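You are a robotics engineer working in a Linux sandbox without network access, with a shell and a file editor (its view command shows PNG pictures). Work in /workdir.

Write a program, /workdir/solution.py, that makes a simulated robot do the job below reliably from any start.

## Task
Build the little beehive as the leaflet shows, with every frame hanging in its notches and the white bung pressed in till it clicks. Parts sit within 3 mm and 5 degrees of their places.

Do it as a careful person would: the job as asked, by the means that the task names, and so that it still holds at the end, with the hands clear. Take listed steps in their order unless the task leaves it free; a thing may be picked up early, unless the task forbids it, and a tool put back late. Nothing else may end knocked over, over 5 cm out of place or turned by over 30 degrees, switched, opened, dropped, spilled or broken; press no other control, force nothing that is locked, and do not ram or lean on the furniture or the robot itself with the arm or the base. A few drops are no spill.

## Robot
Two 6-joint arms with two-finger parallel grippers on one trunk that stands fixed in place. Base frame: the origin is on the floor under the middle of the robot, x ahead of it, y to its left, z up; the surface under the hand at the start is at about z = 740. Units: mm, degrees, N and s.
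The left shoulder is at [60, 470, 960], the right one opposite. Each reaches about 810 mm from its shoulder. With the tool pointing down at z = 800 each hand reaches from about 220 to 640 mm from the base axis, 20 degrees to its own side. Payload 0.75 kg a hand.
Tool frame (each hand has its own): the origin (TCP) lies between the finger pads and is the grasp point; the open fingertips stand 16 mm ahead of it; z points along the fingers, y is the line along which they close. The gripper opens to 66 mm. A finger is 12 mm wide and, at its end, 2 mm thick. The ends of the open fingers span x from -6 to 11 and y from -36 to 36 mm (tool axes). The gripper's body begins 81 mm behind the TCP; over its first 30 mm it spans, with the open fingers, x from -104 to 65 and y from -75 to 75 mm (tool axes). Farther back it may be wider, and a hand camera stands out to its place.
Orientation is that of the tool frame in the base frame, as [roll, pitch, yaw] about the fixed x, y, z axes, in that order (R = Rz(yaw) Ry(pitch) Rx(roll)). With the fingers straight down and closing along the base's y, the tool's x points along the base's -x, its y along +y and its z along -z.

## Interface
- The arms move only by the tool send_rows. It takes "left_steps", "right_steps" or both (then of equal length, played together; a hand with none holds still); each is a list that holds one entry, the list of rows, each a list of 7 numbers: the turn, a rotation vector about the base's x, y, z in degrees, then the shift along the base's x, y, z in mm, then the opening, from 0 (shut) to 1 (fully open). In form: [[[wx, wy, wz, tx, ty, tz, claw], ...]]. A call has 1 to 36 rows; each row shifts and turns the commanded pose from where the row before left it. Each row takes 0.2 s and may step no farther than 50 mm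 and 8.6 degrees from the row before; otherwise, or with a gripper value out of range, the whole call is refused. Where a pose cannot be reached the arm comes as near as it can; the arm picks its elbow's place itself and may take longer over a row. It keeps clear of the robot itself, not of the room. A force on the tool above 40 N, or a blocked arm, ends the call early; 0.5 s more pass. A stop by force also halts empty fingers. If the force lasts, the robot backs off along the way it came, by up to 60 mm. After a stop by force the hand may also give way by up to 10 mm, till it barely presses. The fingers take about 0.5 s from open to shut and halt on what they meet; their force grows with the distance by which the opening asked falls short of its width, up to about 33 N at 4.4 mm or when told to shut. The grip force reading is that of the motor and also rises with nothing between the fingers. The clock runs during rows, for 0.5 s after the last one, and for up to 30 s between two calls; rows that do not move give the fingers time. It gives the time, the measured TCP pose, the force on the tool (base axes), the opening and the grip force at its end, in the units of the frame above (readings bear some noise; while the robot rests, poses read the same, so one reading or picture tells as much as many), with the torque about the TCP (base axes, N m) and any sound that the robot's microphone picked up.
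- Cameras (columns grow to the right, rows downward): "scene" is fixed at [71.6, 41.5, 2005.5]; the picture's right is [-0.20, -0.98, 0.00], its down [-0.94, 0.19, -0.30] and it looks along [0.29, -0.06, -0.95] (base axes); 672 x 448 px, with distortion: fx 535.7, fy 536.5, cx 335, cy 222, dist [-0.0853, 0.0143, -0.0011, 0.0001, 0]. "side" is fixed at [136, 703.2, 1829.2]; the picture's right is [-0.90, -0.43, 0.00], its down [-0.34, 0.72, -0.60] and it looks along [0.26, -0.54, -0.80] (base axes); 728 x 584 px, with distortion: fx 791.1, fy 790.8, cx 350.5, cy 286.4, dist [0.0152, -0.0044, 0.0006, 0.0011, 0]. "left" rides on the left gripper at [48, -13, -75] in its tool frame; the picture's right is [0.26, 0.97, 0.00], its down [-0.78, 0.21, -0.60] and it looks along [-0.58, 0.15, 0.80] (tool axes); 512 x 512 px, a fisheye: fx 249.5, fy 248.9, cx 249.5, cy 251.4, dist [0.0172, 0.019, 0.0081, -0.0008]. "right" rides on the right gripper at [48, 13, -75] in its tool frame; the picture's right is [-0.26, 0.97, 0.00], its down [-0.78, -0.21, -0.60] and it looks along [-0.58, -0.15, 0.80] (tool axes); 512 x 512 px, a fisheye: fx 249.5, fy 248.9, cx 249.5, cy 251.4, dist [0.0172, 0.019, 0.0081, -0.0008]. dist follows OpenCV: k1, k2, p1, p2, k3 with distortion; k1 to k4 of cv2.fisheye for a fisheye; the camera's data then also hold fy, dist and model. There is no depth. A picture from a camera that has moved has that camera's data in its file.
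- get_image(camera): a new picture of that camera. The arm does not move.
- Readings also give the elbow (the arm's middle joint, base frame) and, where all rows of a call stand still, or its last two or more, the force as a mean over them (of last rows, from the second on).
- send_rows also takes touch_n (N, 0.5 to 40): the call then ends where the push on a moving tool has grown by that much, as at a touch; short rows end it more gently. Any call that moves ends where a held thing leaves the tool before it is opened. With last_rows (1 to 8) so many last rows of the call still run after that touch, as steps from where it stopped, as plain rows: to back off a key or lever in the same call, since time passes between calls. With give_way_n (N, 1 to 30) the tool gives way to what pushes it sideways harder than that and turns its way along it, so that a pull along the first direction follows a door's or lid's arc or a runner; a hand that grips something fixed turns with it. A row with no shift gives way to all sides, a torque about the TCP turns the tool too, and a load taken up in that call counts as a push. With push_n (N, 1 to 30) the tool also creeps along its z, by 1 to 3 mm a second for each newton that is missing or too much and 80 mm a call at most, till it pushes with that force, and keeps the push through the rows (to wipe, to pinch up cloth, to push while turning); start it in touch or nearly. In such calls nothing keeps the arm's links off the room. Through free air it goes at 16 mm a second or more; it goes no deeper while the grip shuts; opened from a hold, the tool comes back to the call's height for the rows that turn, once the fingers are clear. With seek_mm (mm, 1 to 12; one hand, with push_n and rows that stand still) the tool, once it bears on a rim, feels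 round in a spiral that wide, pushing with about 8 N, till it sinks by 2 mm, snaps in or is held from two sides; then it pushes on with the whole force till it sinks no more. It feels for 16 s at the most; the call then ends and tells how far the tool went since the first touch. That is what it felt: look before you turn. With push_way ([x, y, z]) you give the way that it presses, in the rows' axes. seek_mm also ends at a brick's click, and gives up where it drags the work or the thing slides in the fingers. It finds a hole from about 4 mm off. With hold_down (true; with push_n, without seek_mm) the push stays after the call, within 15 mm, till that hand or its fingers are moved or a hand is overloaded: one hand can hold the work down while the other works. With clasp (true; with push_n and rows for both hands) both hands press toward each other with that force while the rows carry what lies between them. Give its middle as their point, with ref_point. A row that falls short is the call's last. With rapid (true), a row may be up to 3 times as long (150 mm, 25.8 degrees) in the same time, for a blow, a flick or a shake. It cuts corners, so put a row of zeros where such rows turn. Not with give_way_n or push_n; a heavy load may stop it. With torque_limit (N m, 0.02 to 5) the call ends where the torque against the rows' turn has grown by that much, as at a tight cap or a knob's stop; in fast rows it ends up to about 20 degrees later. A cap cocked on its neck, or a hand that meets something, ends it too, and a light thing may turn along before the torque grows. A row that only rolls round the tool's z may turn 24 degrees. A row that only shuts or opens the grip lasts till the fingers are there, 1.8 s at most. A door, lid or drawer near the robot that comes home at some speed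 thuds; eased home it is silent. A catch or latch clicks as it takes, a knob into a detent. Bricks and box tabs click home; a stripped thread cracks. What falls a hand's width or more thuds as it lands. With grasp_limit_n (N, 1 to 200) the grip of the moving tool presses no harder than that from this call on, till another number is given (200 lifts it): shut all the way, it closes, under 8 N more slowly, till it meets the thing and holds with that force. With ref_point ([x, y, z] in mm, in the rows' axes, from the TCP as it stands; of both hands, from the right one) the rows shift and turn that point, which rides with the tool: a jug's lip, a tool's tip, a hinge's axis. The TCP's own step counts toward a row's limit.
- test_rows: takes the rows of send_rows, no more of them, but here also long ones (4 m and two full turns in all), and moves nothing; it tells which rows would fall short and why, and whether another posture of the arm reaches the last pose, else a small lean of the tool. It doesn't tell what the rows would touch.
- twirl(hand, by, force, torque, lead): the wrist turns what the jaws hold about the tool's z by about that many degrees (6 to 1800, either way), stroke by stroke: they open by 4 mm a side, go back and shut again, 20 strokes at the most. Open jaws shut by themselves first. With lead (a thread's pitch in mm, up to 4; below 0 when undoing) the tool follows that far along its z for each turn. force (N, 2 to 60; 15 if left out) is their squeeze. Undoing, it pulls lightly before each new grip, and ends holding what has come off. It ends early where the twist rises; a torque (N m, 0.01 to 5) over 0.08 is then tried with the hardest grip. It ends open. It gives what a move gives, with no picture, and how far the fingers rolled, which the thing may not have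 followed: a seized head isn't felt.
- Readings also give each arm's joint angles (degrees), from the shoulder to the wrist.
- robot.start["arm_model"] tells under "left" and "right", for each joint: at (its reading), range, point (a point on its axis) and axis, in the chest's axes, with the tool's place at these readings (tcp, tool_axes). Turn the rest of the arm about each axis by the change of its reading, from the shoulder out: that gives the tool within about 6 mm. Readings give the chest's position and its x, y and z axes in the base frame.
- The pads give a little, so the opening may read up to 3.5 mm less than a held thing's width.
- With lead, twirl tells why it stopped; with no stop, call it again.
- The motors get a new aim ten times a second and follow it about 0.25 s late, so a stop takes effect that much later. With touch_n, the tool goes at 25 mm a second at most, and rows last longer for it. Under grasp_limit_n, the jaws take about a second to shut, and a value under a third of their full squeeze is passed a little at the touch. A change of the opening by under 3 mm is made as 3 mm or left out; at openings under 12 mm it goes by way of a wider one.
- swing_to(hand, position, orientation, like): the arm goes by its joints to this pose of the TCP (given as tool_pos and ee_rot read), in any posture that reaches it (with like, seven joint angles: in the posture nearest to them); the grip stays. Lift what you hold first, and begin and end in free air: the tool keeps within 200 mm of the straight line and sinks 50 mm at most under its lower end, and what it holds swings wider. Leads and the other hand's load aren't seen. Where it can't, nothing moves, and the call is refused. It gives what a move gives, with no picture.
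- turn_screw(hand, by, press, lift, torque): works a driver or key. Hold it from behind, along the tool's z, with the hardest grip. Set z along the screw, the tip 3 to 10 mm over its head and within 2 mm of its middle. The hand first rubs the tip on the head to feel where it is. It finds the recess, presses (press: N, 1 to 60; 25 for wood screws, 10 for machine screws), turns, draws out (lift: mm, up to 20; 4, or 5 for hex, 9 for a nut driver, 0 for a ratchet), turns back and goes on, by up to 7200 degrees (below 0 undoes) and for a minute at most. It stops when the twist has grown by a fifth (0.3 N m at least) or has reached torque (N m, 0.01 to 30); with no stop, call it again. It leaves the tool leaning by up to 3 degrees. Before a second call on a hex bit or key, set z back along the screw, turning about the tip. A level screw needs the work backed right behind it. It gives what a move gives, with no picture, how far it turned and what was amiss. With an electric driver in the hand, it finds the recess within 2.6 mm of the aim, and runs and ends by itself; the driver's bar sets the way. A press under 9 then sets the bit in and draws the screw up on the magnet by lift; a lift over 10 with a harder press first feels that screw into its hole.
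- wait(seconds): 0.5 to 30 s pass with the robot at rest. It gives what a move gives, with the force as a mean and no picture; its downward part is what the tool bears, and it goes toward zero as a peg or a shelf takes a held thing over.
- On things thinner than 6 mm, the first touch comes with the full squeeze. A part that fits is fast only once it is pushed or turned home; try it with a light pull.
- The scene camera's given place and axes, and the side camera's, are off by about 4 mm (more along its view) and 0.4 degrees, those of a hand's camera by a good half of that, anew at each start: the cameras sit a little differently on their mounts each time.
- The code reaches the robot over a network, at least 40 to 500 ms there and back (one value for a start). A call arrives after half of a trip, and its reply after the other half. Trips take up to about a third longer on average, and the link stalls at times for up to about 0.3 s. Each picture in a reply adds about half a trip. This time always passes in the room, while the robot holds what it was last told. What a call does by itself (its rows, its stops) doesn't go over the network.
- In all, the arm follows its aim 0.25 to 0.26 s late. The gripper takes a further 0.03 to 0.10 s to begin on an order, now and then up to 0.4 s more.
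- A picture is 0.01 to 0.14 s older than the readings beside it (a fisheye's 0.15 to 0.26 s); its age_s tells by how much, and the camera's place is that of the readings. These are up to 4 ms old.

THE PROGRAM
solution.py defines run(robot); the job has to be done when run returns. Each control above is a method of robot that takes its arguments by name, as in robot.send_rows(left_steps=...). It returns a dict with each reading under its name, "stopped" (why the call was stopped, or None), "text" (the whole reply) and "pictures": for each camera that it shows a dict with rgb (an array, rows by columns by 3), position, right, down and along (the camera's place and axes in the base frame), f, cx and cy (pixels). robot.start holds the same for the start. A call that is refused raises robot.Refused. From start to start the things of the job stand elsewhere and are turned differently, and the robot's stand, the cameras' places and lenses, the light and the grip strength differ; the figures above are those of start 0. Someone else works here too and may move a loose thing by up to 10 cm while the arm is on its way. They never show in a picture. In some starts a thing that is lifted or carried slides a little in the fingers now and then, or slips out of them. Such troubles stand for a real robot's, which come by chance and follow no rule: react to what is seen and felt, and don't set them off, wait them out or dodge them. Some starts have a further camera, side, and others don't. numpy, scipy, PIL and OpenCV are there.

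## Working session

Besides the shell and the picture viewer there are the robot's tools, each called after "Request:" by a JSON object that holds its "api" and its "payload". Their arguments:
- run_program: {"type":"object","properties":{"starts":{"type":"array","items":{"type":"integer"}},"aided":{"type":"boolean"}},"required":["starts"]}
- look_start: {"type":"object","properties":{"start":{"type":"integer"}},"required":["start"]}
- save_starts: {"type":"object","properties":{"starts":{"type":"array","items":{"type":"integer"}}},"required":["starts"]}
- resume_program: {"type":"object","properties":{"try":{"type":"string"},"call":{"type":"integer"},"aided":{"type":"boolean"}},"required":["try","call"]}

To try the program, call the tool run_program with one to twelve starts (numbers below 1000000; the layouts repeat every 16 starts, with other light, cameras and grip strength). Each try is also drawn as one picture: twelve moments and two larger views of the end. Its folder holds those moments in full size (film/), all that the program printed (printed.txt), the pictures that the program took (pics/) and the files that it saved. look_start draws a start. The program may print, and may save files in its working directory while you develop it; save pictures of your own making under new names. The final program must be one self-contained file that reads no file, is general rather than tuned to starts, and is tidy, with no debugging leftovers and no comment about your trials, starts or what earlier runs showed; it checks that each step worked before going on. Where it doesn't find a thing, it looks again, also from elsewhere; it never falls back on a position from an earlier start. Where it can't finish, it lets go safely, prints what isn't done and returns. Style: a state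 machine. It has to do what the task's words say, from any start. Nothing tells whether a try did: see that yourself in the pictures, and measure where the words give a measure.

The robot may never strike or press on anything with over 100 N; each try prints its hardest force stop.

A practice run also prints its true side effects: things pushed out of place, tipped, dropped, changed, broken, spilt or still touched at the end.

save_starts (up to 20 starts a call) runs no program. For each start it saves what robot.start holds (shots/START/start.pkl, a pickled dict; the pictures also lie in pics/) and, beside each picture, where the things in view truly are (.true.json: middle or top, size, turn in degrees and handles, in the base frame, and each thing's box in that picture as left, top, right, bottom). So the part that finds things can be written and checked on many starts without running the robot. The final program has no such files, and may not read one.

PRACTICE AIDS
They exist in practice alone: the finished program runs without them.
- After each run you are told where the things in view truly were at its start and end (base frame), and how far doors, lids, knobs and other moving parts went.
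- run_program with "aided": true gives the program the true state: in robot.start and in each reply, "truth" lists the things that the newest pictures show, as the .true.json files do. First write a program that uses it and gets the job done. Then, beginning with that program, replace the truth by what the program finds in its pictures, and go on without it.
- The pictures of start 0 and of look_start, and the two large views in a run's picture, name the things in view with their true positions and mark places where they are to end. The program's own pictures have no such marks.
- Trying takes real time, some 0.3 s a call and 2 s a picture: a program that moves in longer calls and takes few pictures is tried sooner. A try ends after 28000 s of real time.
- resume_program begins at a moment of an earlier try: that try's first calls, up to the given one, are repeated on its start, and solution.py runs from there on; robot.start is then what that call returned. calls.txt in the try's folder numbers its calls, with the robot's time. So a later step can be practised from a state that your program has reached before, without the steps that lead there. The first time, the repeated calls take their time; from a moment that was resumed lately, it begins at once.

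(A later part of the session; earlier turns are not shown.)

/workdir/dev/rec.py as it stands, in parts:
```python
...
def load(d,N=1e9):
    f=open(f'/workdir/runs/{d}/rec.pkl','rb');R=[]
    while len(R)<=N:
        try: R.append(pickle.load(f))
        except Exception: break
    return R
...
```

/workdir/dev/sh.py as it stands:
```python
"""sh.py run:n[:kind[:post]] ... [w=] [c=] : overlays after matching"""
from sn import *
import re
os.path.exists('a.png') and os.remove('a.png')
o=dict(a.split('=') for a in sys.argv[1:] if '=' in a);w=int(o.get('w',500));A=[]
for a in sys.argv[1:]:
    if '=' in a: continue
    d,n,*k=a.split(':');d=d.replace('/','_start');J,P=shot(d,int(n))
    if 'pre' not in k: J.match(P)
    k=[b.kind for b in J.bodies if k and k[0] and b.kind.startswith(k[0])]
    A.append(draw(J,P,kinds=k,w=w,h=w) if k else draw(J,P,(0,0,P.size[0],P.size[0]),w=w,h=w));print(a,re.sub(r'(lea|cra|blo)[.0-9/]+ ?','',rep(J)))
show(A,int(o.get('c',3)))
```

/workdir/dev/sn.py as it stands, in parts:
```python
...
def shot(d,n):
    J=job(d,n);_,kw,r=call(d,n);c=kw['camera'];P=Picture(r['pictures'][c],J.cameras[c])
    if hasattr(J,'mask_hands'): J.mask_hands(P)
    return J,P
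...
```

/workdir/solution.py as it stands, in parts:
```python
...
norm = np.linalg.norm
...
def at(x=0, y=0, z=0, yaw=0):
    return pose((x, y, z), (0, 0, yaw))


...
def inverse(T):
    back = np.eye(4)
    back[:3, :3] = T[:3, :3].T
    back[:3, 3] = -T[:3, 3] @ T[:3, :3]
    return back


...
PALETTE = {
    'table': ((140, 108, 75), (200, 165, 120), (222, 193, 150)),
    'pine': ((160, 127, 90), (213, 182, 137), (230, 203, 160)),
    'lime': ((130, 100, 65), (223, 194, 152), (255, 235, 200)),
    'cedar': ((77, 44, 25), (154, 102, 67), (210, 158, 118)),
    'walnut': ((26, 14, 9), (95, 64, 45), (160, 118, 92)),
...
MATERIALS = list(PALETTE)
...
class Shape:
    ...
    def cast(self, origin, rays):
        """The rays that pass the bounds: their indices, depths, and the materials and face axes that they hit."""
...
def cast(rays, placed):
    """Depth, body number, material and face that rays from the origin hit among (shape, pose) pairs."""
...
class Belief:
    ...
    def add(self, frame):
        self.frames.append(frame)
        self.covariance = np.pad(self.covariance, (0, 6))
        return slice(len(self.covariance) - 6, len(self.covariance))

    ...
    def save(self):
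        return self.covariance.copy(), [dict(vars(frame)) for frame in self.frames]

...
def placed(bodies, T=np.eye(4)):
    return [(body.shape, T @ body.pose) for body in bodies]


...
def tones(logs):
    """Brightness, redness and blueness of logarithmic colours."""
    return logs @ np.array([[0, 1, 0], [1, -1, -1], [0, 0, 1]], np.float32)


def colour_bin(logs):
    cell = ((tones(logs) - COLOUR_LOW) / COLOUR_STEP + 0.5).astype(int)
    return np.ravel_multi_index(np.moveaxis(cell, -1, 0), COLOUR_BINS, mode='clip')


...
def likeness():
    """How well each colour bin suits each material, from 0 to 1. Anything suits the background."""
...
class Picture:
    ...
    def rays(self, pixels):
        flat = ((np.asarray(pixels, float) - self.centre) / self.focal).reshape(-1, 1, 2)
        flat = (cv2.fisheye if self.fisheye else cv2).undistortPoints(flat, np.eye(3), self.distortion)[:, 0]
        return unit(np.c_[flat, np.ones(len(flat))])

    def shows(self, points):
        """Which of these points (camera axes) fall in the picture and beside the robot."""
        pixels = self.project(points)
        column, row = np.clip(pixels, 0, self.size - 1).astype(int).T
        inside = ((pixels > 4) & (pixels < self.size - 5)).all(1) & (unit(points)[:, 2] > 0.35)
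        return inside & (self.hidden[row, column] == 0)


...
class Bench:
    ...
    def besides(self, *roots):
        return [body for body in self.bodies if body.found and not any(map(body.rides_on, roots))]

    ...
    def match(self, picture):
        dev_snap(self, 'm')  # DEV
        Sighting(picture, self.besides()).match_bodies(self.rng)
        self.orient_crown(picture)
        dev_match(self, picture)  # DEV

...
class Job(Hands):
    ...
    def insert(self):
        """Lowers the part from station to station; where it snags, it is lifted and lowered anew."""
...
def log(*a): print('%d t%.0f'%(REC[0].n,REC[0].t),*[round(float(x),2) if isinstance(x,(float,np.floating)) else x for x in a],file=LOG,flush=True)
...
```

Request:
{"api": "run_program", "payload": {"starts": [49,66,69,55], "aided": true}}

```text
start 49: the program ran to its end; ended at 1038 s after 511 calls; force stops 0; side effects: none; picture: runs/014_start49/film.png
truly, at the start (base frame, mm): hive floor middle [559.0, -46.0, 809.0], turned -83.0 degrees; notched side wall middle [590.0, 296.0, 798.0], turned -103.0 degrees; notched side wall middle [641.0, 284.0, 798.0], turned -103.0 degrees; end wall middle [524.0, 242.0, 798.0], turned -103.0 degrees; entrance wall middle [551.0, 375.0, 798.0], turned -103.0 degrees; wax frame middle [395.0, 413.0, 808.0], turned -92.0 degrees; wax frame middle [393.0, 369.0, 808.0], turned -92.0 degrees; wax frame middle [392.0, 325.0, 808.0], turned -92.0 degrees; wax frame middle [390.0, 281.0, 808.0], turned -92.0 degrees; queen excluder middle [388.0, 237.0, 802.0], turned -92.0 degrees; candy feeder middle [327.0, -138.0, 782.0], turned -38.0 degrees; entrance gate middle [389.0, 110.0, 770.0], turned -90.0 degrees; crown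 board middle [446.0, -362.0, 751.0], turned -87.0 degrees; hive roof middle [664.0, -368.0, 768.0], turned 89.0 degrees; feed hole bung middle [358.0, -38.0, 750.0], turned 113.0 degrees; frame cradle middle [392.0, 325.0, 791.0], turned -92.0 degrees
truly, at the end (base frame, mm): hive floor middle [519.0, 30.0, 809.0], turned -105.0 degrees; notched side wall middle [574.0, -6.0, 802.0], turned -105.0 degrees; notched side wall middle [454.0, 28.0, 802.0], turned -105.0 degrees; end wall middle [486.0, -93.0, 802.0], turned 165.0 degrees; entrance wall middle [544.0, 118.0, 802.0], turned 164.0 degrees; wax frame middle [395.0, 413.0, 808.0], turned -92.0 degrees; wax frame middle [393.0, 369.0, 808.0], turned -92.0 degrees; wax frame middle [392.0, 325.0, 808.0], turned -92.0 degrees; wax frame middle [390.0, 281.0, 808.0], turned -92.0 degrees; queen excluder middle [388.0, 237.0, 802.0], turned -92.0 degrees; candy feeder middle [494.0, -63.0, 794.0], turned 74.0 degrees; entrance gate middle [548.0, 130.0, 778.0], turned 164.0 degrees; crown board middle [446.0, -362.0, 751.0], turned -87.0 degrees; hive roof middle [664.0, -368.0, 768.0], turned 89.0 degrees; feed hole bung middle [358.0, -38.0, 750.0], turned 113.0 degrees; frame cradle middle [392.0, 325.0, 791.0], turned -92.0 degrees
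Setback: the feeder is nowhere to be seen
Setback: the feeder is nowhere to be seen
Not fitted: feeder, excluder, frame, frame, frame, frame, crown board, bung, roof

start 66: the program ran to its end; ended at 1774 s after 932 calls; force stops 0; side effects: none; picture: runs/014_start66/film.png
truly, at the start (base frame, mm): hive floor middle [566.0, -108.0, 809.0], turned -90.0 degrees; notched side wall middle [549.0, 217.0, 798.0], turned -92.0 degrees; notched side wall middle [601.0, 215.0, 798.0], turned -92.0 degrees; end wall middle [495.0, 150.0, 798.0], turned -92.0 degrees; entrance wall middle [495.0, 286.0, 798.0], turned -92.0 degrees; wax frame middle [356.0, 319.0, 808.0], turned -86.0 degrees; wax frame middle [359.0, 275.0, 808.0], turned -86.0 degrees; wax frame middle [362.0, 231.0, 808.0], turned -86.0 degrees; wax frame middle [365.0, 187.0, 808.0], turned -86.0 degrees; queen excluder middle [368.0, 143.0, 802.0], turned -86.0 degrees; candy feeder middle [427.0, 5.0, 782.0], turned -14.0 degrees; entrance gate middle [315.0, -48.0, 770.0], turned -78.0 degrees; crown board middle [450.0, -450.0, 751.0], turned -67.0 degrees; hive roof middle [685.0, -490.0, 768.0], turned -92.0 degrees; feed hole bung middle [410.0, -192.0, 750.0], turned 35.0 degrees; small parts block middle [331.0, -73.0, 753.0], turned -78.0 degrees
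truly, at the end (base frame, mm): hive floor middle [503.0, -23.0, 809.0], turned 15.0 degrees; notched side wall middle [508.0, 42.0, 802.0], turned 15.0 degrees; notched side wall middle [540.0, -78.0, 802.0], turned 15.0 degrees; end wall middle [626.0, 10.0, 802.0], turned -75.0 degrees; entrance wall middle [415.0, -46.0, 802.0], turned -75.0 degrees; wax frame middle [449.0, -39.0, 809.0], turned -165.0 degrees; wax frame middle [482.0, -29.0, 809.0], turned -165.0 degrees; wax frame middle [515.0, -22.0, 809.0], turned -165.0 degrees; wax frame middle [547.0, -11.0, 809.0], turned -165.0 degrees; queen excluder middle [570.0, -6.0, 803.0], turned -165.0 degrees; candy feeder middle [597.0, 0.0, 794.0], turned 15.0 degrees; entrance gate middle [402.0, -49.0, 778.0], turned -75.0 degrees; crown board middle [522.0, -19.0, 863.0], turned 15.0 degrees; hive roof middle [523.0, -19.0, 876.0], turned -165.0 degrees; feed hole bung middle [595.0, 0.0, 863.0], turned -26.0 degrees
Setback: the left hand finds no free way
The hive is built.

start 69: the program ran to its end; ended at 1818 s after 830 calls; force stops 4, the hardest at 40 N; side effects: hv roof is still touched; picture: runs/014_start69/film.png
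truly, at the start (base frame, mm): hive floor middle [540.0, -48.0, 809.0], turned 2.0 degrees; notched side wall middle [552.0, 251.0, 798.0], turned -90.0 degrees; notched side wall middle [604.0, 251.0, 798.0], turned -90.0 degrees; end wall middle [500.0, 183.0, 798.0], turned -90.0 degrees; entrance wall middle [496.0, 319.0, 798.0], turned -90.0 degrees; wax frame middle [391.0, 329.0, 808.0], turned -96.0 degrees; wax frame middle [386.0, 285.0, 808.0], turned -96.0 degrees; wax frame middle [382.0, 241.0, 808.0], turned -96.0 degrees; wax frame middle [378.0, 197.0, 808.0], turned -96.0 degrees; queen excluder middle [373.0, 154.0, 802.0], turned -96.0 degrees; candy feeder middle [401.0, -232.0, 782.0], turned 138.0 degrees; entrance gate middle [328.0, 42.0, 770.0], turned -86.0 degrees; crown board middle [415.0, -439.0, 751.0], turned -76.0 degrees; hive roof middle [738.0, -470.0, 768.0], turned 27.0 degrees; feed hole bung middle [299.0, -183.0, 750.0], turned 26.0 degrees; frame cradle middle [382.0, 241.0, 791.0], turned -96.0 degrees
truly, at the end (base frame, mm): hive floor middle [463.0, -41.0, 809.0], turned -105.0 degrees; notched side wall middle [519.0, -75.0, 802.0], turned -105.0 degrees; notched side wall middle [399.0, -43.0, 802.0], turned -105.0 degrees; end wall middle [430.0, -163.0, 802.0], turned -15.0 degrees; entrance wall middle [487.0, 48.0, 802.0], turned 165.0 degrees; wax frame middle [469.0, -15.0, 809.0], turned -105.0 degrees; wax frame middle [461.0, -48.0, 809.0], turned -105.0 degrees; wax frame middle [452.0, -81.0, 809.0], turned -105.0 degrees; queen excluder middle [447.0, -105.0, 803.0], turned -106.0 degrees; candy feeder middle [436.0, -133.0, 794.0], turned 75.0 degrees; entrance gate middle [490.0, 61.0, 778.0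], turned 165.0 degrees; crown board middle [458.0, -59.0, 863.0], turned -105.0 degrees; hive roof middle [708.0, -468.0, 778.0], turned 27.0 degrees; feed hole bung middle [439.0, -132.0, 863.0], turned 71.0 degrees; beehive leaflet middle [819.0, -47.0, 873.0], turned -91.0 degrees
Setback: the right arm stopped: right hand out of reach, approached as far as the arm can
Setback: the right arm stopped: stopped in row 5 (right hand): the force on the tool passed its limit at 40 N (the readings are from after the stop); the commanded pose is now the measured one
Setback: the right arm stopped: stopped in row 6 (right hand): the force on the tool passed its limit at 40 N (the readings are from after the stop); the commanded pose is now the measured one
Setback: the right arm stopped: stopped in row 4 (right hand): the force on the tool passed its limit at 40 N (the readings are from after the stop); the commanded pose is now the measured one
Setback: the right arm stopped: stopped in row 7 (right hand): the arm was blocked; the commanded pose is now the measured one
Setback: the right arm stopped: stopped in row 6 (right hand): the force on the tool passed its limit at 40 N (the readings are from after the stop); the commanded pose is now the measured one

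start 55: the program ran to its end; ended at 2265 s after 1148 calls; force stops 0; side effects: hv crown is still touched; picture: runs/014_start55/film.png
truly, at the start (base frame, mm): hive floor middle [595.0, -111.0, 809.0], turned -165.0 degrees; notched side wall middle [643.0, 214.0, 798.0], turned -89.0 degrees; notched side wall middle [695.0, 215.0, 798.0], turned -89.0 degrees; end wall middle [592.0, 145.0, 798.0], turned -89.0 degrees; entrance wall middle [586.0, 281.0, 798.0], turned -89.0 degrees; wax frame middle [414.0, 383.0, 808.0], turned -75.0 degrees; wax frame middle [425.0, 341.0, 808.0], turned -75.0 degrees; wax frame middle [437.0, 298.0, 808.0], turned -75.0 degrees; wax frame middle [448.0, 256.0, 808.0], turned -75.0 degrees; queen excluder middle [460.0, 213.0, 802.0], turned -75.0 degrees; candy feeder middle [390.0, -108.0, 782.0], turned -5.0 degrees; entrance gate middle [460.0, 116.0, 770.0], turned -80.0 degrees; crown board middle [433.0, -351.0, 751.0], turned -88.0 degrees; hive roof middle [650.0, -475.0, 768.0], turned 99.0 degrees; feed hole bung middle [584.0, 36.0, 750.0], turned 173.0 degrees; small parts block middle [475.0, 91.0, 753.0], turned -80.0 degrees
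truly, at the end (base frame, mm): hive floor middle [466.0, -60.0, 809.0], turned -3.0 degrees; notched side wall middle [489.0, 1.0, 802.0], turned -3.0 degrees; notched side wall middle [482.0, -123.0, 802.0], turned -3.0 degrees; end wall middle [593.0, -66.0, 802.0], turned 87.0 degrees; entrance wall middle [374.0, -54.0, 802.0], turned -93.0 degrees; wax frame middle [408.0, -57.0, 809.0], turned 176.0 degrees; wax frame middle [442.0, -57.0, 809.0], turned 177.0 degrees; wax frame middle [475.0, -60.0, 809.0], turned 176.0 degrees; wax frame middle [509.0, -63.0, 809.0], turned 177.0 degrees; queen excluder middle [533.0, -64.0, 803.0], turned 177.0 degrees; candy feeder middle [564.0, -63.0, 794.0], turned -3.0 degrees; entrance gate middle [361.0, -53.0, 778.0], turned -93.0 degrees; crown board middle [482.0, -61.0, 917.0], turned -3.0 degrees; hive roof middle [650.0, -475.0, 768.0], turned 99.0 degrees; feed hole bung middle [584.0, 36.0, 750.0], turned 173.0 degrees; small parts block middle [476.0, 91.0, 753.0], turned -80.0 degrees
Setback: the end wall has moved
Setback: the feeder does not go in
Setback: the feeder does not go in
Setback: the feeder has moved
Setback: the frame does not go in
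Setback: the left hand finds no free way out
```

```bash
cd /workdir/dev; export OMP_NUM_THREADS=1 OPENBLAS_NUM_THREADS=1; cat lg; for s in 49 66 69 55; do echo $s; grep -E 'TROUBLE|== (seek|press|put_back|follow_fall|draw)' ../runs/014_start$s/log.txt | cut -c1-90; done; n=$(grep -m1 '== seek' ../runs/014_start49/log.txt | cut -d' ' -f1); ./lg 014_start49 $((n-40)) $n a | grep -E 'steer|==|fee' | sed -E 's/ (lea|rac|cra|blo|roo|cro|bun|fra|exc|gat)[.0-9]+//g' | uniq | cut -c1-150 | tail -40
```

```text
#!/usr/bin/env python3
# lg run [from to [all]] : summary, or the lines of a range
import sys,re,glob
for d in sorted(glob.glob(f'/workdir/runs/{sys.argv[1]}')):
    L=[re.sub(r' +',' ',l.rstrip()).replace('[ ','[') for l in open(d+'/log.txt')]
    if len(sys.argv)>2:
        for l in L:
            m=re.match(r'(\d+) t\d+ (.*)',l)
            if m and int(sys.argv[2])<=int(m[1])<=int(sys.argv[3]) and (len(sys.argv)>4 or 'look' not in l) and "{'stops so" not in l: print(m[1],re.sub(r'(?<![\d])0\.','.',m[2]).replace('steer ','').replace('miss ','')[:170])
        continue
    o=d.split('/')[-1]+':';z=None;c=0
    for l in L:
        w=l.split()
        if len(w)<3 or not w[0].isdigit():
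            if 'Error' in l and 'enough' not in l: o+=' !!'+l
            continue
        if w[2]=='steer': c+=1
        elif w[2] in('==','TROUBLE','CHECK','BADFIND','END'):
            if c: o+=f'x{c}';c=0
            if w[2]=='==' and w[3]=='take': o+=f' {w[0]}:{w[4][:3]}'+('L' if 'left' in w else 'R')+w[w.index('tilt')+1]+('' if w[w.index('lean')+1]=='0' else '/')
            elif w[2]=='==' and w[3] in('slide_hive','set_aside','draw_near','finish','put_back'): o+=f' {w[0]}:{w[3].upper()[:7]}'
            elif w[2]=='TROUBLE': o+=f' <{w[0]} '+' '.join(w[4:]).replace('stopped: stopped in row','').replace('the ','')[:52]+'>'
            elif w[2]=='BADFIND': o+=f' {w[0]}BADFIND:{w[3]}'
            elif w[2]=='END': o+=f' END {w[0]} {w[1]} cpu{float(w[4]):.0f}'
    print(o)
49
451 t839 == seek feeder 
474 t922 TROUBLE the feeder is nowhere to be seen
480 t934 == seek feeder 
503 t1015 TROUBLE the feeder is nowhere to be seen
66
274 t588 TROUBLE the left hand finds no free way
855 t1627 == draw_near roof 
69
25 t100 TROUBLE the right arm stopped: right hand out of reach, approached as far as the a
786 t1732 TROUBLE the right arm stopped: stopped in row 5 (right hand): the force on the t
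791 t1744 TROUBLE the right arm stopped: stopped in row 6 (right hand): the force on the t
794 t1749 == put_back roof 
826 t1810 TROUBLE the right arm stopped: stopped in row 4 (right hand): the force on the t
828 t1814 TROUBLE the right arm stopped: stopped in row 7 (right hand): the arm was blocke
830 t1818 TROUBLE the right arm stopped: stopped in row 6 (right hand): the force on the t
55
256 t556 TROUBLE the end wall has moved
589 t1196 TROUBLE the feeder does not go in
707 t1389 TROUBLE the feeder does not go in
712 t1403 == put_back feeder 
731 t1446 TROUBLE the feeder has moved
1036 t2043 TROUBLE the frame does not go in
1148 t2265 TROUBLE the left hand finds no free way out
411 look right sid.9 sid.7 end.6 fee.4 flo.7
414 look left sid.9 sid.8 end.0 ent.8 fee.7 flo.6
415 look right sid.8 sid.7 end.5 ent1.0 fee.3 flo.7
418 look left sid.8 sid.7 ent.8 fee.7 flo.7
419 look right end.5 ent1.0 fee.4 flo.7
424 look left sid.8 sid.8 ent.8 fee.5 flo.7
424 look left sid.8 sid.8 ent.8 fee.5 flo.6
425 look right end.7 ent.7 fee.4 flo.7
429 look left sid.8 sid.7 ent.8 fee.5 flo.7
429 look left sid.8 sid.7 ent.8 fee.4 flo.7
430 look right end.7 ent.7 fee.5 flo.7
435 look left sid.8 sid.7 ent.8 fee.5 flo.7
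435 look left sid.8 sid.7 ent.8 fee.4 flo.7
436 look right end.7 ent.7 fee.5 flo.7
438 look left sid.9 sid.8 ent.8 fee.5 flo.7
439 look right end.7 ent.2 fee.3 flo.7
439 == release feeder
442 == check feeder
444 look left sid.8 sid.8 end.9 ent.8 fee.4 flo.7
444 look left sid.8 sid.8 end.9 ent.7 fee.4 flo.7
444 look left sid.8 sid.8 end.9 ent.8 fee.3 flo.7
444 look left sid.8 sid.8 ent.8 fee.2 flo.8
444 look left sid.8 sid.8 ent.8 fee.2 flo.7
445 look right sid.8 sid.7 end.6 ent.4 fee.4 flo.7
445 look right sid.8 sid.8 end.7 ent.4 fee.4 flo.7
445 look right sid.8 sid.8 end.6 ent.4 fee.1 flo.7
445 look right sid.8 sid.9 end.7 ent.4 fee.1 flo.7
445 look right sid.8 sid.9 end.6 ent.5 fee.1 flo.7
449 look left sid.7 sid.7 end.6 ent.4 fee.3 flo.7
449 look left sid.7 sid.7 end.6 ent.3 fee.4 flo.7
449 look left sid.7 sid.7 end.6 ent.3 fee.1 flo.7
449 look left sid.8 sid.7 end.6 ent.4 fee.1 flo.7
449 look left sid.8 sid.7 ent.3 fee.1 flo.7
451 == seek feeder
```

```bash
cd /workdir/dev; export OMP_NUM_THREADS=1 OPENBLAS_NUM_THREADS=1; ./lg '014*'; ./lg 014_start49 395 440 | cut -c1-120; ./lg 014_start55 520 590 | cut -c1-120; python3 sh.py 014/49:444:fee 014/49:445:fee 014/49:449:fee w=500
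```

```text
014_start49: 20:SLIDE_H 43:sidL50x7 95:SLIDE_H 119:sidL40/x8 168:endL60x11 248:SLIDE_H 270:entL30x9 334:gatL40x7 389:feeR20x7 470BADFIND:feeder <474 feeder is nowhere to be seen> <503 feeder is nowhere to be seen> 509:FINISH END 511 t1038 cpu129
014_start55: 3BADFIND:crown 3BADFIND:bung 4BADFIND:crown 21BADFIND:crown 24:SET_ASI 24:feeR10x2 52:SLIDE_H 82:sidL40x7 135:sidL40/x9 201:SLIDE_H 224:SLIDE_H 253:endL40 <256 end wall has moved> 260:endL40x8 316:SLIDE_H 341:SLIDE_H 361:entL30x8 421:gatL30x6 461:feeR30x20 <589 feeder does not go in>x23 <707 feeder does not go in> 712:PUT_BACx2 728:feeR30 <731 feeder has moved> 735:SLIDE_H 758:feeR30x10 838:excL50x6 898:fraL40x5 946:SLIDE_H 963:fraL40x5 1008:fraL30 <1036 frame does not go in>x7 1072:fraL30x7 1129:croR20 <1148 left hand finds no free way out> END 1148 t2265 cpu357
014_start66: 20:SLIDE_H 43:sidL60x9 107:SLIDE_H 135:sidL60x12 200:endR60/x8 258:entL60 <274 left hand finds no free way>x10 323:gatL50x7 379:SLIDE_H 406:feeR20x7 460:SLIDE_H 489:SLIDE_H 512:excL50x4 558:fraL40x4 601:fraL40x4 642:fraL30x4 680:fraL30x5 730:croR30x10 799:bunR40x5 855:DRAW_NE 880:rooR40x6 930:FINISH END 932 t1774 cpu228
014_start69: 3BADFIND:bung 14BADFIND:bung 18BADFIND:bung 20BADFIND:bung 22BADFIND:bung <25 right arm stopped: right hand out of reach, approach> 50:sidL50x7 92:SLIDE_H 117:SLIDE_H 142:sidL20/x11 209:endL20x11 283:SLIDE_H 308:entL30x8 363:gatL30x7 399:feeR10x7 455:excL50x9 517:fraL40x4 557BADFIND:block 557:fraL30x5 603:fraL20x5 648:fraL20x4 689:croR20x4 732:bunR10x3 771:rooR40 <786 right arm  5 (right hand): force on tool passed its > <791 right arm  6 (right hand): force on tool passed its > 794:PUT_BACx2 809:rooR30 <826 right arm  4 (right hand): force on tool passed its > <828 right arm  7 (right hand): arm was blocked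; commande> <830 right arm  6 (right hand): force on tool passed its > END 830 t1818 cpu168
403 == carry feeder
408 == insert feeder
411 z140 [.5 -.2 1.4 .1 .1 -.0] hand [.5 -1.7 -.2] Fz -5.4 T-B [-.2 -.7 -1.4] tilt 1
415 z106 [.2 .1 -1.6 .2 .2 .1] hand [.5 -1.6 -.2] Fz -5.0 T-B [.5 -.2 -.4] tilt 1
419 z70 [-.8 .1 -1.1 .0 .4 .2] hand [.2 -1.3 .0] Fz -.1 T-B [-.2 -.3 .1] tilt 1
425 z11 [.1 -1.5 .5 -.3 .1 -.1] hand [.3 -1.6 .3] Fz 1.4 T-B [.2 -.1 -.5] tilt 0
430 z11 [-.9 .2 .2 .1 .7 .0] hand [.4 -1.7 .7] Fz -.6 T-B [-.1 .3 -.2] tilt 0
436 z11 [-.4 .5 1.3 .3 .6 .1] hand [.4 -1.7 .9] Fz -.2 T-B [-.6 .2 -.3] tilt 0
439 z-0 [-.3 -.4 .6 .3 .1 .0] hand [.8 -2.1 1.0] Fz 1.0 T-B [-.9 -.7 -.6] tilt 1
439 == release feeder
521 z106 [-.2 -.0 .2 -.0 .1 .1] hand [.0 .9 .1] Fz 3.1 T-B [-.2 -2.1 -.2] tilt 1
524 z70 [-.6 -.2 -.0 -.1 -.0 .1] hand [.1 .9 .2] Fz .2 T-B [.4 -1.5 .0] tilt 0
536 z140 [1.0 -9.6 -3.4 -3.9 -.6 .2] hand [5.3 .2 4.6] Fz 1.0 T-B [-.7 3.4 -.5] tilt 4
542 z140 [-.4 -.8 -.1 .4 .4 .0] hand [5.2 -.1 4.5] Fz -5.2 T-B [.0 3.8 .1] tilt 1
546 z106 [.3 .3 .4 -.1 .1 -.4] hand [5.3 .1 4.9] Fz 1.4 T-B [-.8 4.3 -.4] tilt 1
549 z70 [-.5 4.9 .4 .3 -.1 .2] hand [1.1 3.2 4.7] Fz -1.0 T-B [-.6 -1.7 -.4] tilt 1
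555 z70 [1.3 -.6 .2 -.5 .3 .1] hand [1.0 3.3 5.0] Fz -.4 T-B [.2 -1.3 -.2] tilt 1
566 z140 [-.1 1.4 -.5 .9 -.2 -.0] hand [.8 3.2 4.5] Fz -2.6 T-B [-.3 -1.8 -.5] tilt 0
572 z106 [1.7 1.9 1.5 .6 -.6 -.1] hand [.8 3.2 4.5] Fz -1.4 T-B [.1 -2.1 -.5] tilt 0
576 z106 [.2 -.1 .5 -.1 -.2 -.0] hand [.8 3.2 4.8] Fz -1.7 T-B [-.5 -2.0 -.5] tilt 0
581 z70 [.9 -.6 .5 -.5 -.5 -.3] hand [.9 3.3 5.1] Fz .2 T-B [.2 -2.0 .6] tilt 0
586 z11 [-.1 .6 .1 .5 .1 -.1] hand [.9 3.3 5.0] Fz .0 T-B [.4 -1.2 -.0] tilt 1
589 TROUBLE the feeder does not go in
589 == recover feeder
014/49:444:fee roo.8/113 sid.8/89 sid.8/74 end.9/23 ent.8/14 cro.8/46 fee.4/101 flo.7/148 bun1.0/20
014/49:445:fee rac.5/22 sid.8/75 sid.7/44 end.6/96 ent.4/60 fee.4/157 flo.7/502 bun.9/14
014/49:449:fee roo.8/137 rac.7/58 sid.7/29 sid.7/143 end.6/9 ent.4/16 cro.8/79 fee.3/33 flo.7/378 
```

View /workdir/dev/a.png

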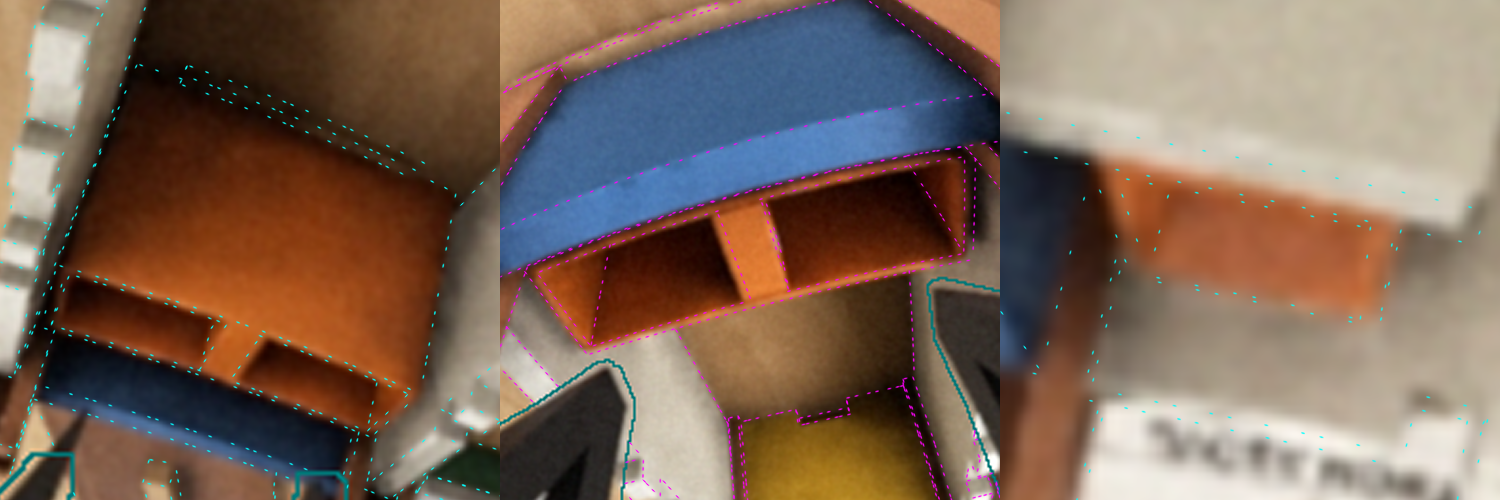

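```bash
cd /workdir/dev; export OMP_NUM_THREADS=1 OPENBLAS_NUM_THREADS=1; cat pl.py; ./lg 014_start55 461 530 a | sed -E 's/ (lea|rac|cra|blo|roo|cro|bun|fra|exc|gat)[.0-9]+//g' | uniq | cut -c1-120 | head -48
```

```text
"""pl.py kinds run:from:to:step ... : residuals of the models' planes"""
from sn import *
import glob,multiprocessing as mp
kinds=sys.argv[1].split(',');init=Edges.__init__
def ini(s,picture,poses,body,points,tangents,sides): init(s,picture,poses,body,points,tangents,sides);s.P=points;s.T=tangents;s.poses=poses
Edges.__init__=ini
def one(a):
    J,P=shot(*a);out=[]
    if not P.fisheye: return out
    J.match(P);B=J.besides();E=Edges.of(P,B);E.scan(7);off,worth=E.nearest(np.zeros(len(E.body)),3)
    for i,b in enumerate(B):
        if b.kind not in kinds or b.match<.25: continue
        r=np.flatnonzero(E.body==i);L=apply(inverse(E.poses[i]),E.P[r]);T=abs(E.T[r]@E.poses[i][:3,:3])
        for j,p,t in zip(r,L,T):
            g=E.shift[j,6*i:6*i+3]
            if norm(g)<.8: continue
            if t.max()>.9999 and b.kind!='bung':
                sym=lambda k:k<2 and (b.kind,k) not in(('gate',1),('side wall',0))
                row=[((b.kind,'xyz'[k],round(abs(p[k]) if sym(k) else p[k],1)+0),g[k]*(np.sign(p[k]) if sym(k) else 1)) for k in range(3) if t[k]<.5]
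            else: c=p[:2]-(0 if b.kind=='bung' else (HOLE_X,0));row=[((b.kind,'r',round(norm(c),1)),g[:2]@unit(c)),((b.kind,'z',round(p[2],1)),g[2])]+([((b.kind,'hole',0),g[0])] if b.kind!='bung' else [])
            out.append((row,off[j],worth[j],E.weight[j]))
    return out
A=[(d,n) for a in sys.argv[2:] for d,lo,hi,st in [a.split(':')] for n in [n for n in range(int(lo),int(hi)) if os.path.exists(f'../runs/{d}/m{n:04d}.pkl')][::int(st)]]
R=sum(mp.Pool(2).map(one,A),[]);K=sorted({k for r in R for k,_ in r[0]});I={k:i for i,k in enumerate(K)};M=np.zeros((len(R),len(K)))
for m,r in zip(M,R):
    for k,v in r[0]: m[I[k]]=v
y,wo,w=np.array([r[1:] for r in R]).T;x=np.zeros(len(K))
for _ in range(8): W=w*wo/(1+((y-M@x)/1.2)**2);H=M.T@(M*W[:,None]);x=np.linalg.solve(H+2*np.eye(len(K)),M.T@(W*y))
for kind in kinds: print(kind,' '.join(f'{k[1]}{k[2]:g}:{x[i]:+.1f}({wo[M[:,i]!=0].mean():.1f})'.replace('+0.','+.').replace(':-0.',':-.').replace('(0.','(.') for k,i in I.items() if k[0]==kind and H[i,i]>8))
461 look scene sid.8 sid.7 end.7 ent.3 fee.6 flo.5
461 plan 6 [478.3 -63.7 -9.9] exc->(468,-74,5)
461 == take feeder right grip [-15.5 -24.9 87.4] tilt 30 lean 0 slide .0 cost .3
463 look right sid.2 fee.5 flo.4
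469 look right sid.9 sid.3 fee.6 flo.3
474 look right sid.9 sid.2 fee.7 flo.7
478 == carry feeder
479 look right sid.8 sid.2 fee.7 flo.7
482 look left sid.5 sid.5 end.4 ent.8 fee.5 flo.6
483 look right sid.6 sid.7 end.2 ent.7 fee.2 flo.7
483 == insert feeder
486 look left sid.4 sid.5 end.5 ent.8 fee.7 flo.6
486 look left sid.5 sid.5 end.4 ent.8 fee.7 flo.6
487 look right sid.6 sid.7 end.2 ent.7 fee.2 flo.7
487 z140 [.7 .0 -1.8 .9 .4 -.1] hand [3.6 -1.6 -.4] Fz -1.7 T-B [.1 2.9 -.2] tilt 1
492 look left sid.4 sid.5 ent.8 fee.5 flo.6
492 look left sid.5 sid.5 ent.8 fee.5 flo.6
492 look left sid.4 sid.5 ent.8 fee.5 flo.6
493 look right sid.6 sid.6 ent.7 fee.2 flo.7
493 z106 [.7 -.2 .1 .1 -.3 .0] hand [3.9 -1.6 -.3] Fz -1.3 T-B [.3 3.4 -.1] tilt 0
495 look left sid.4 sid.5 ent.8 fee.4 flo.6
495 look left sid.5 sid.5 ent.8 fee.4 flo.6
495 look left sid.4 sid.5 ent.8 fee.4 flo.6
495 look left sid.3 sid.5 ent.8 fee.1 flo.6
495 look left sid.4 sid.5 ent.8 fee.1 flo.6
495 look left sid.3 sid.5 ent.8 fee.2 flo.6
495 look left sid.4 sid.5 ent.8 fee.1 flo.6
495 look left sid.3 sid.5 ent.8 fee.1 flo.6
495 look left sid.4 sid.5 ent.8 fee.1 flo.6
496 look right sid.5 sid.6 ent.7 fee.4 flo.7
496 look right sid.5 sid.6 ent.7 fee.5 flo.6
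496 z70 [-.1 4.8 1.4 .0 .3 -.0] hand [.1 1.3 -.0] Fz .9 T-B [-.3 -1.2 .6] tilt 1
498 look left sid.4 sid.5 ent.8 fee.4 flo.6
498 look left sid.5 sid.5 ent.8 fee.4 flo.6
498 look left sid.4 sid.5 ent.8 fee.4 flo.6
498 look left sid.4 sid.5 ent.8 fee.2 flo.6
498 look left sid.3 sid.5 ent.8 fee.1 flo.6
498 look left sid.4 sid.5 ent.8 fee.1 flo.6
498 look left sid.3 sid.5 ent.8 fee.1 flo.6
498 look left sid.4 sid.5 ent.8 fee.1 flo.6
499 look right sid.6 sid.6 ent.6 fee.5 flo.7
499 z70 [-.3 1.2 .5 -.3 .6 .0] hand [.1 1.3 -.1] Fz 1.4 T-B [.4 -1.9 .5] tilt 1
502 look left sid.4 sid.4 end.6 ent.8 fee.2 flo.6
502 look left sid.5 sid.4 end.6 ent.8 fee.2 flo.6
502 look left sid.4 sid.4 end.6 ent.8 fee.2 flo.6
502 look left sid.4 sid.4 end.6 ent.8 fee.1 flo.5
502 look left sid.4 sid.4 end.6 ent.8 fee.2 flo.5
502 look left sid.4 sid.4 end.6 ent.8 fee.1 flo.5
```

```bash
cd /workdir/dev; export OMP_NUM_THREADS=1 OPENBLAS_NUM_THREADS=1; for a in 014_start49:389:450:1 "014_start55:24:52:1 014_start55:461:840:3" 014_start66:406:460:1 014_start69:399:455:1; do python3 pl.py feeder $a; done; python3 sh.py 014/55:482:fee 014/55:483:fee 014/55:495:fee 014/55:496:fee 014/55:502:fee 014/55:503:fee w=480
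```

```text
feeder x14.2:-.5(.5) x16.8:-.3(.5) y5:+.4(.4) y51.4:+.0(.4) y54:-.6(.5) z0:-.1(.4) z84:-.2(.5)
feeder x14.2:-.1(.5) x16.8:-.2(.5) y5:+.8(.4) y51.4:+.4(.4) y54:-.2(.5) z0:-.1(.4) z84:-.1(.5)
feeder x14.2:+.2(.4) x16.8:-.1(.4) y5:+.6(.4) y51.4:+.1(.5) y54:-.0(.5) z0:-.2(.4) z3:+.7(.3) z84:-.0(.5)
feeder x14.2:-.3(.4) x16.8:-.2(.4) y5:+.4(.3) y51.4:+.1(.4) y54:-.3(.5) z0:-.0(.3) z84:-.3(.4)
014/55:482:fee roo.4/51 sid.5/97 sid.5/95 end.4/17 ent.8/16 cro.9/46 fee.5/93 flo.6/212
014/55:483:fee rac.8/49 sid.6/97 sid.7/68 end.2/13 ent.7/46 fra.6/20 fra.7/8 exc.6/62 fee.2/111 flo.7/154 
014/55:495:fee roo.5/17 sid.4/99 sid.5/83 ent.8/16 cro.9/46 fee.4/97 flo.6/171
014/55:496:fee sid.5/118 sid.6/113 ent.7/41 exc.5/35 fee.4/94 flo.7/219 
014/55:502:fee roo.4/60 sid.4/102 sid.4/85 end.6/17 ent.8/16 cro.9/46 fee.2/57 flo.6/192
014/55:503:fee sid.5/65 sid.6/154 ent.6/8 exc.5/16 fee.2/26 flo.6/278
```

View /workdir/dev/a.png

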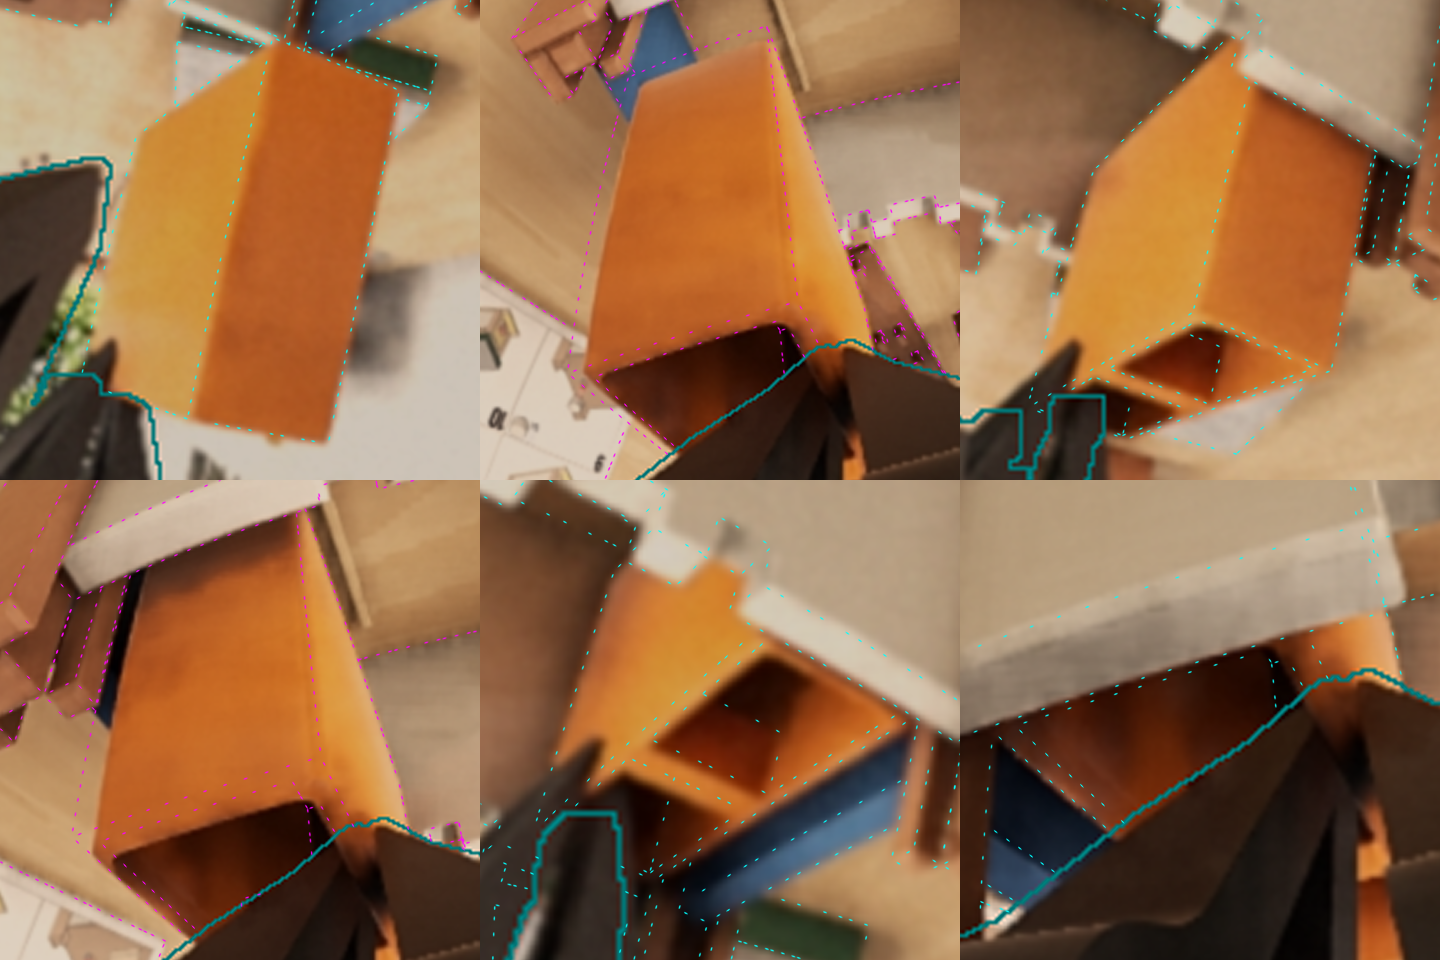

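```bash
cd /workdir/dev; export OMP_NUM_THREADS=1 OPENBLAS_NUM_THREADS=1; cat > co.py <<'E'
"""colours of the materials in recorded pictures"""
from sn import *
import glob,multiprocessing as mp
def one(a):
    try: J,P=shot(*a[1:])
    except Exception as e: return np.zeros((0,6))
    J.match(P);B=J.besides()
    g=np.indices(P.logs.shape[:2])[::-1,::2,::2];px=g.reshape(2,-1).T;rays=P.rays(px)
    d,b,m,f=cast(rays,placed(B,inverse(P.camera.pose)));ok=np.r_[[x.match>.4 for x in B],False][b]&P.shows(rays*100)
    if P.fisheye: ok&=norm(px-P.centre,axis=1)<290
    M=m.reshape(g.shape[1:]);ok&=(ndimage.maximum_filter(M,3)==ndimage.minimum_filter(M,3)).ravel()
    out=[np.zeros((0,6))];rng=np.random.default_rng(0)
    for k in np.unique(m[ok]):
        i=np.flatnonzero(ok&(m==k));i=rng.choice(i,min(int(len(i)**.5),25))
        out.append(np.c_[np.full(len(i),a[0]),np.full(len(i),P.fisheye),m[i],P.logs[px[i,1],px[i,0]]])
    return np.vstack(out)
D=sorted(d.split('/')[-1] for a in sys.argv[1:] for d in glob.glob('/workdir/runs/'+a))
A=[(i,d,int(f[-8:-4])) for i,d in enumerate(D) for F in [sorted(glob.glob(f'/workdir/runs/{d}/m[01]*.pkl'))] for f in F[::max(len(F)//80,1)]]
np.save('co.npy',np.vstack(mp.Pool(2).map(one,A,20)));print(D,len(A))
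E
time python3 co.py '01[1-4]*'; cat > co2.py <<'E'
import sys;sys.path.insert(0,'/workdir')
from solution import *
R=np.load('co.npy');ims=[]
for k,name in enumerate(MATERIALS):
    X=R[R[:,2]==k]
    if len(X)<100: continue
    t=tones(X[:,3:]);im=np.full((300,400,3),255,np.uint8)
    P=lambda t,c:np.int32(np.c_[(t[:,0]-3.2)*75+200*(c-1),150-t[:,c]*130])
    for c in(1,2):
        H=np.zeros((300,400));p=np.clip(P(t,c),0,(399,299));np.add.at(H,(p[:,1],p[:,0]),1);H=ndimage.gaussian_filter(H,1.5);im=np.uint8(im*np.exp(-(H/len(X)*2500)**.7)[...,None])
        cv2.polylines(im,[P(tones(np.log(np.vstack([np.linspace(a,b,7) for a,b in zip(PALETTE[name],PALETTE[name][1:])])+25)),c)],False,(0,0,255),1)
    s=likeness()[k,colour_bin(X[:,3:])]**.2
    cv2.putText(im,f'{name} {s.mean():.2f}',(5,18),0,.6,(255,0,0));im[:,-1]=0;im[-1]=0;ims.append(im)
ims+=[ims[0]*0]*(-len(ims)%4);cv2.imwrite('a.png',np.vstack([np.hstack(ims[i:i+4]) for i in range(0,len(ims),4)]))
E
python3 co2.py
```

```text
['011_start1', '011_start13', '011_start3', '011_start4', '011_start6', '011_start9', '012_start4', '013_start48', '013_start49', '013_start55', '013_start62', '014_start49', '014_start55', '014_start66', '014_start69'] 1465
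real	3m0.691s
user	5m48.462s
sys	0m4.918s
```

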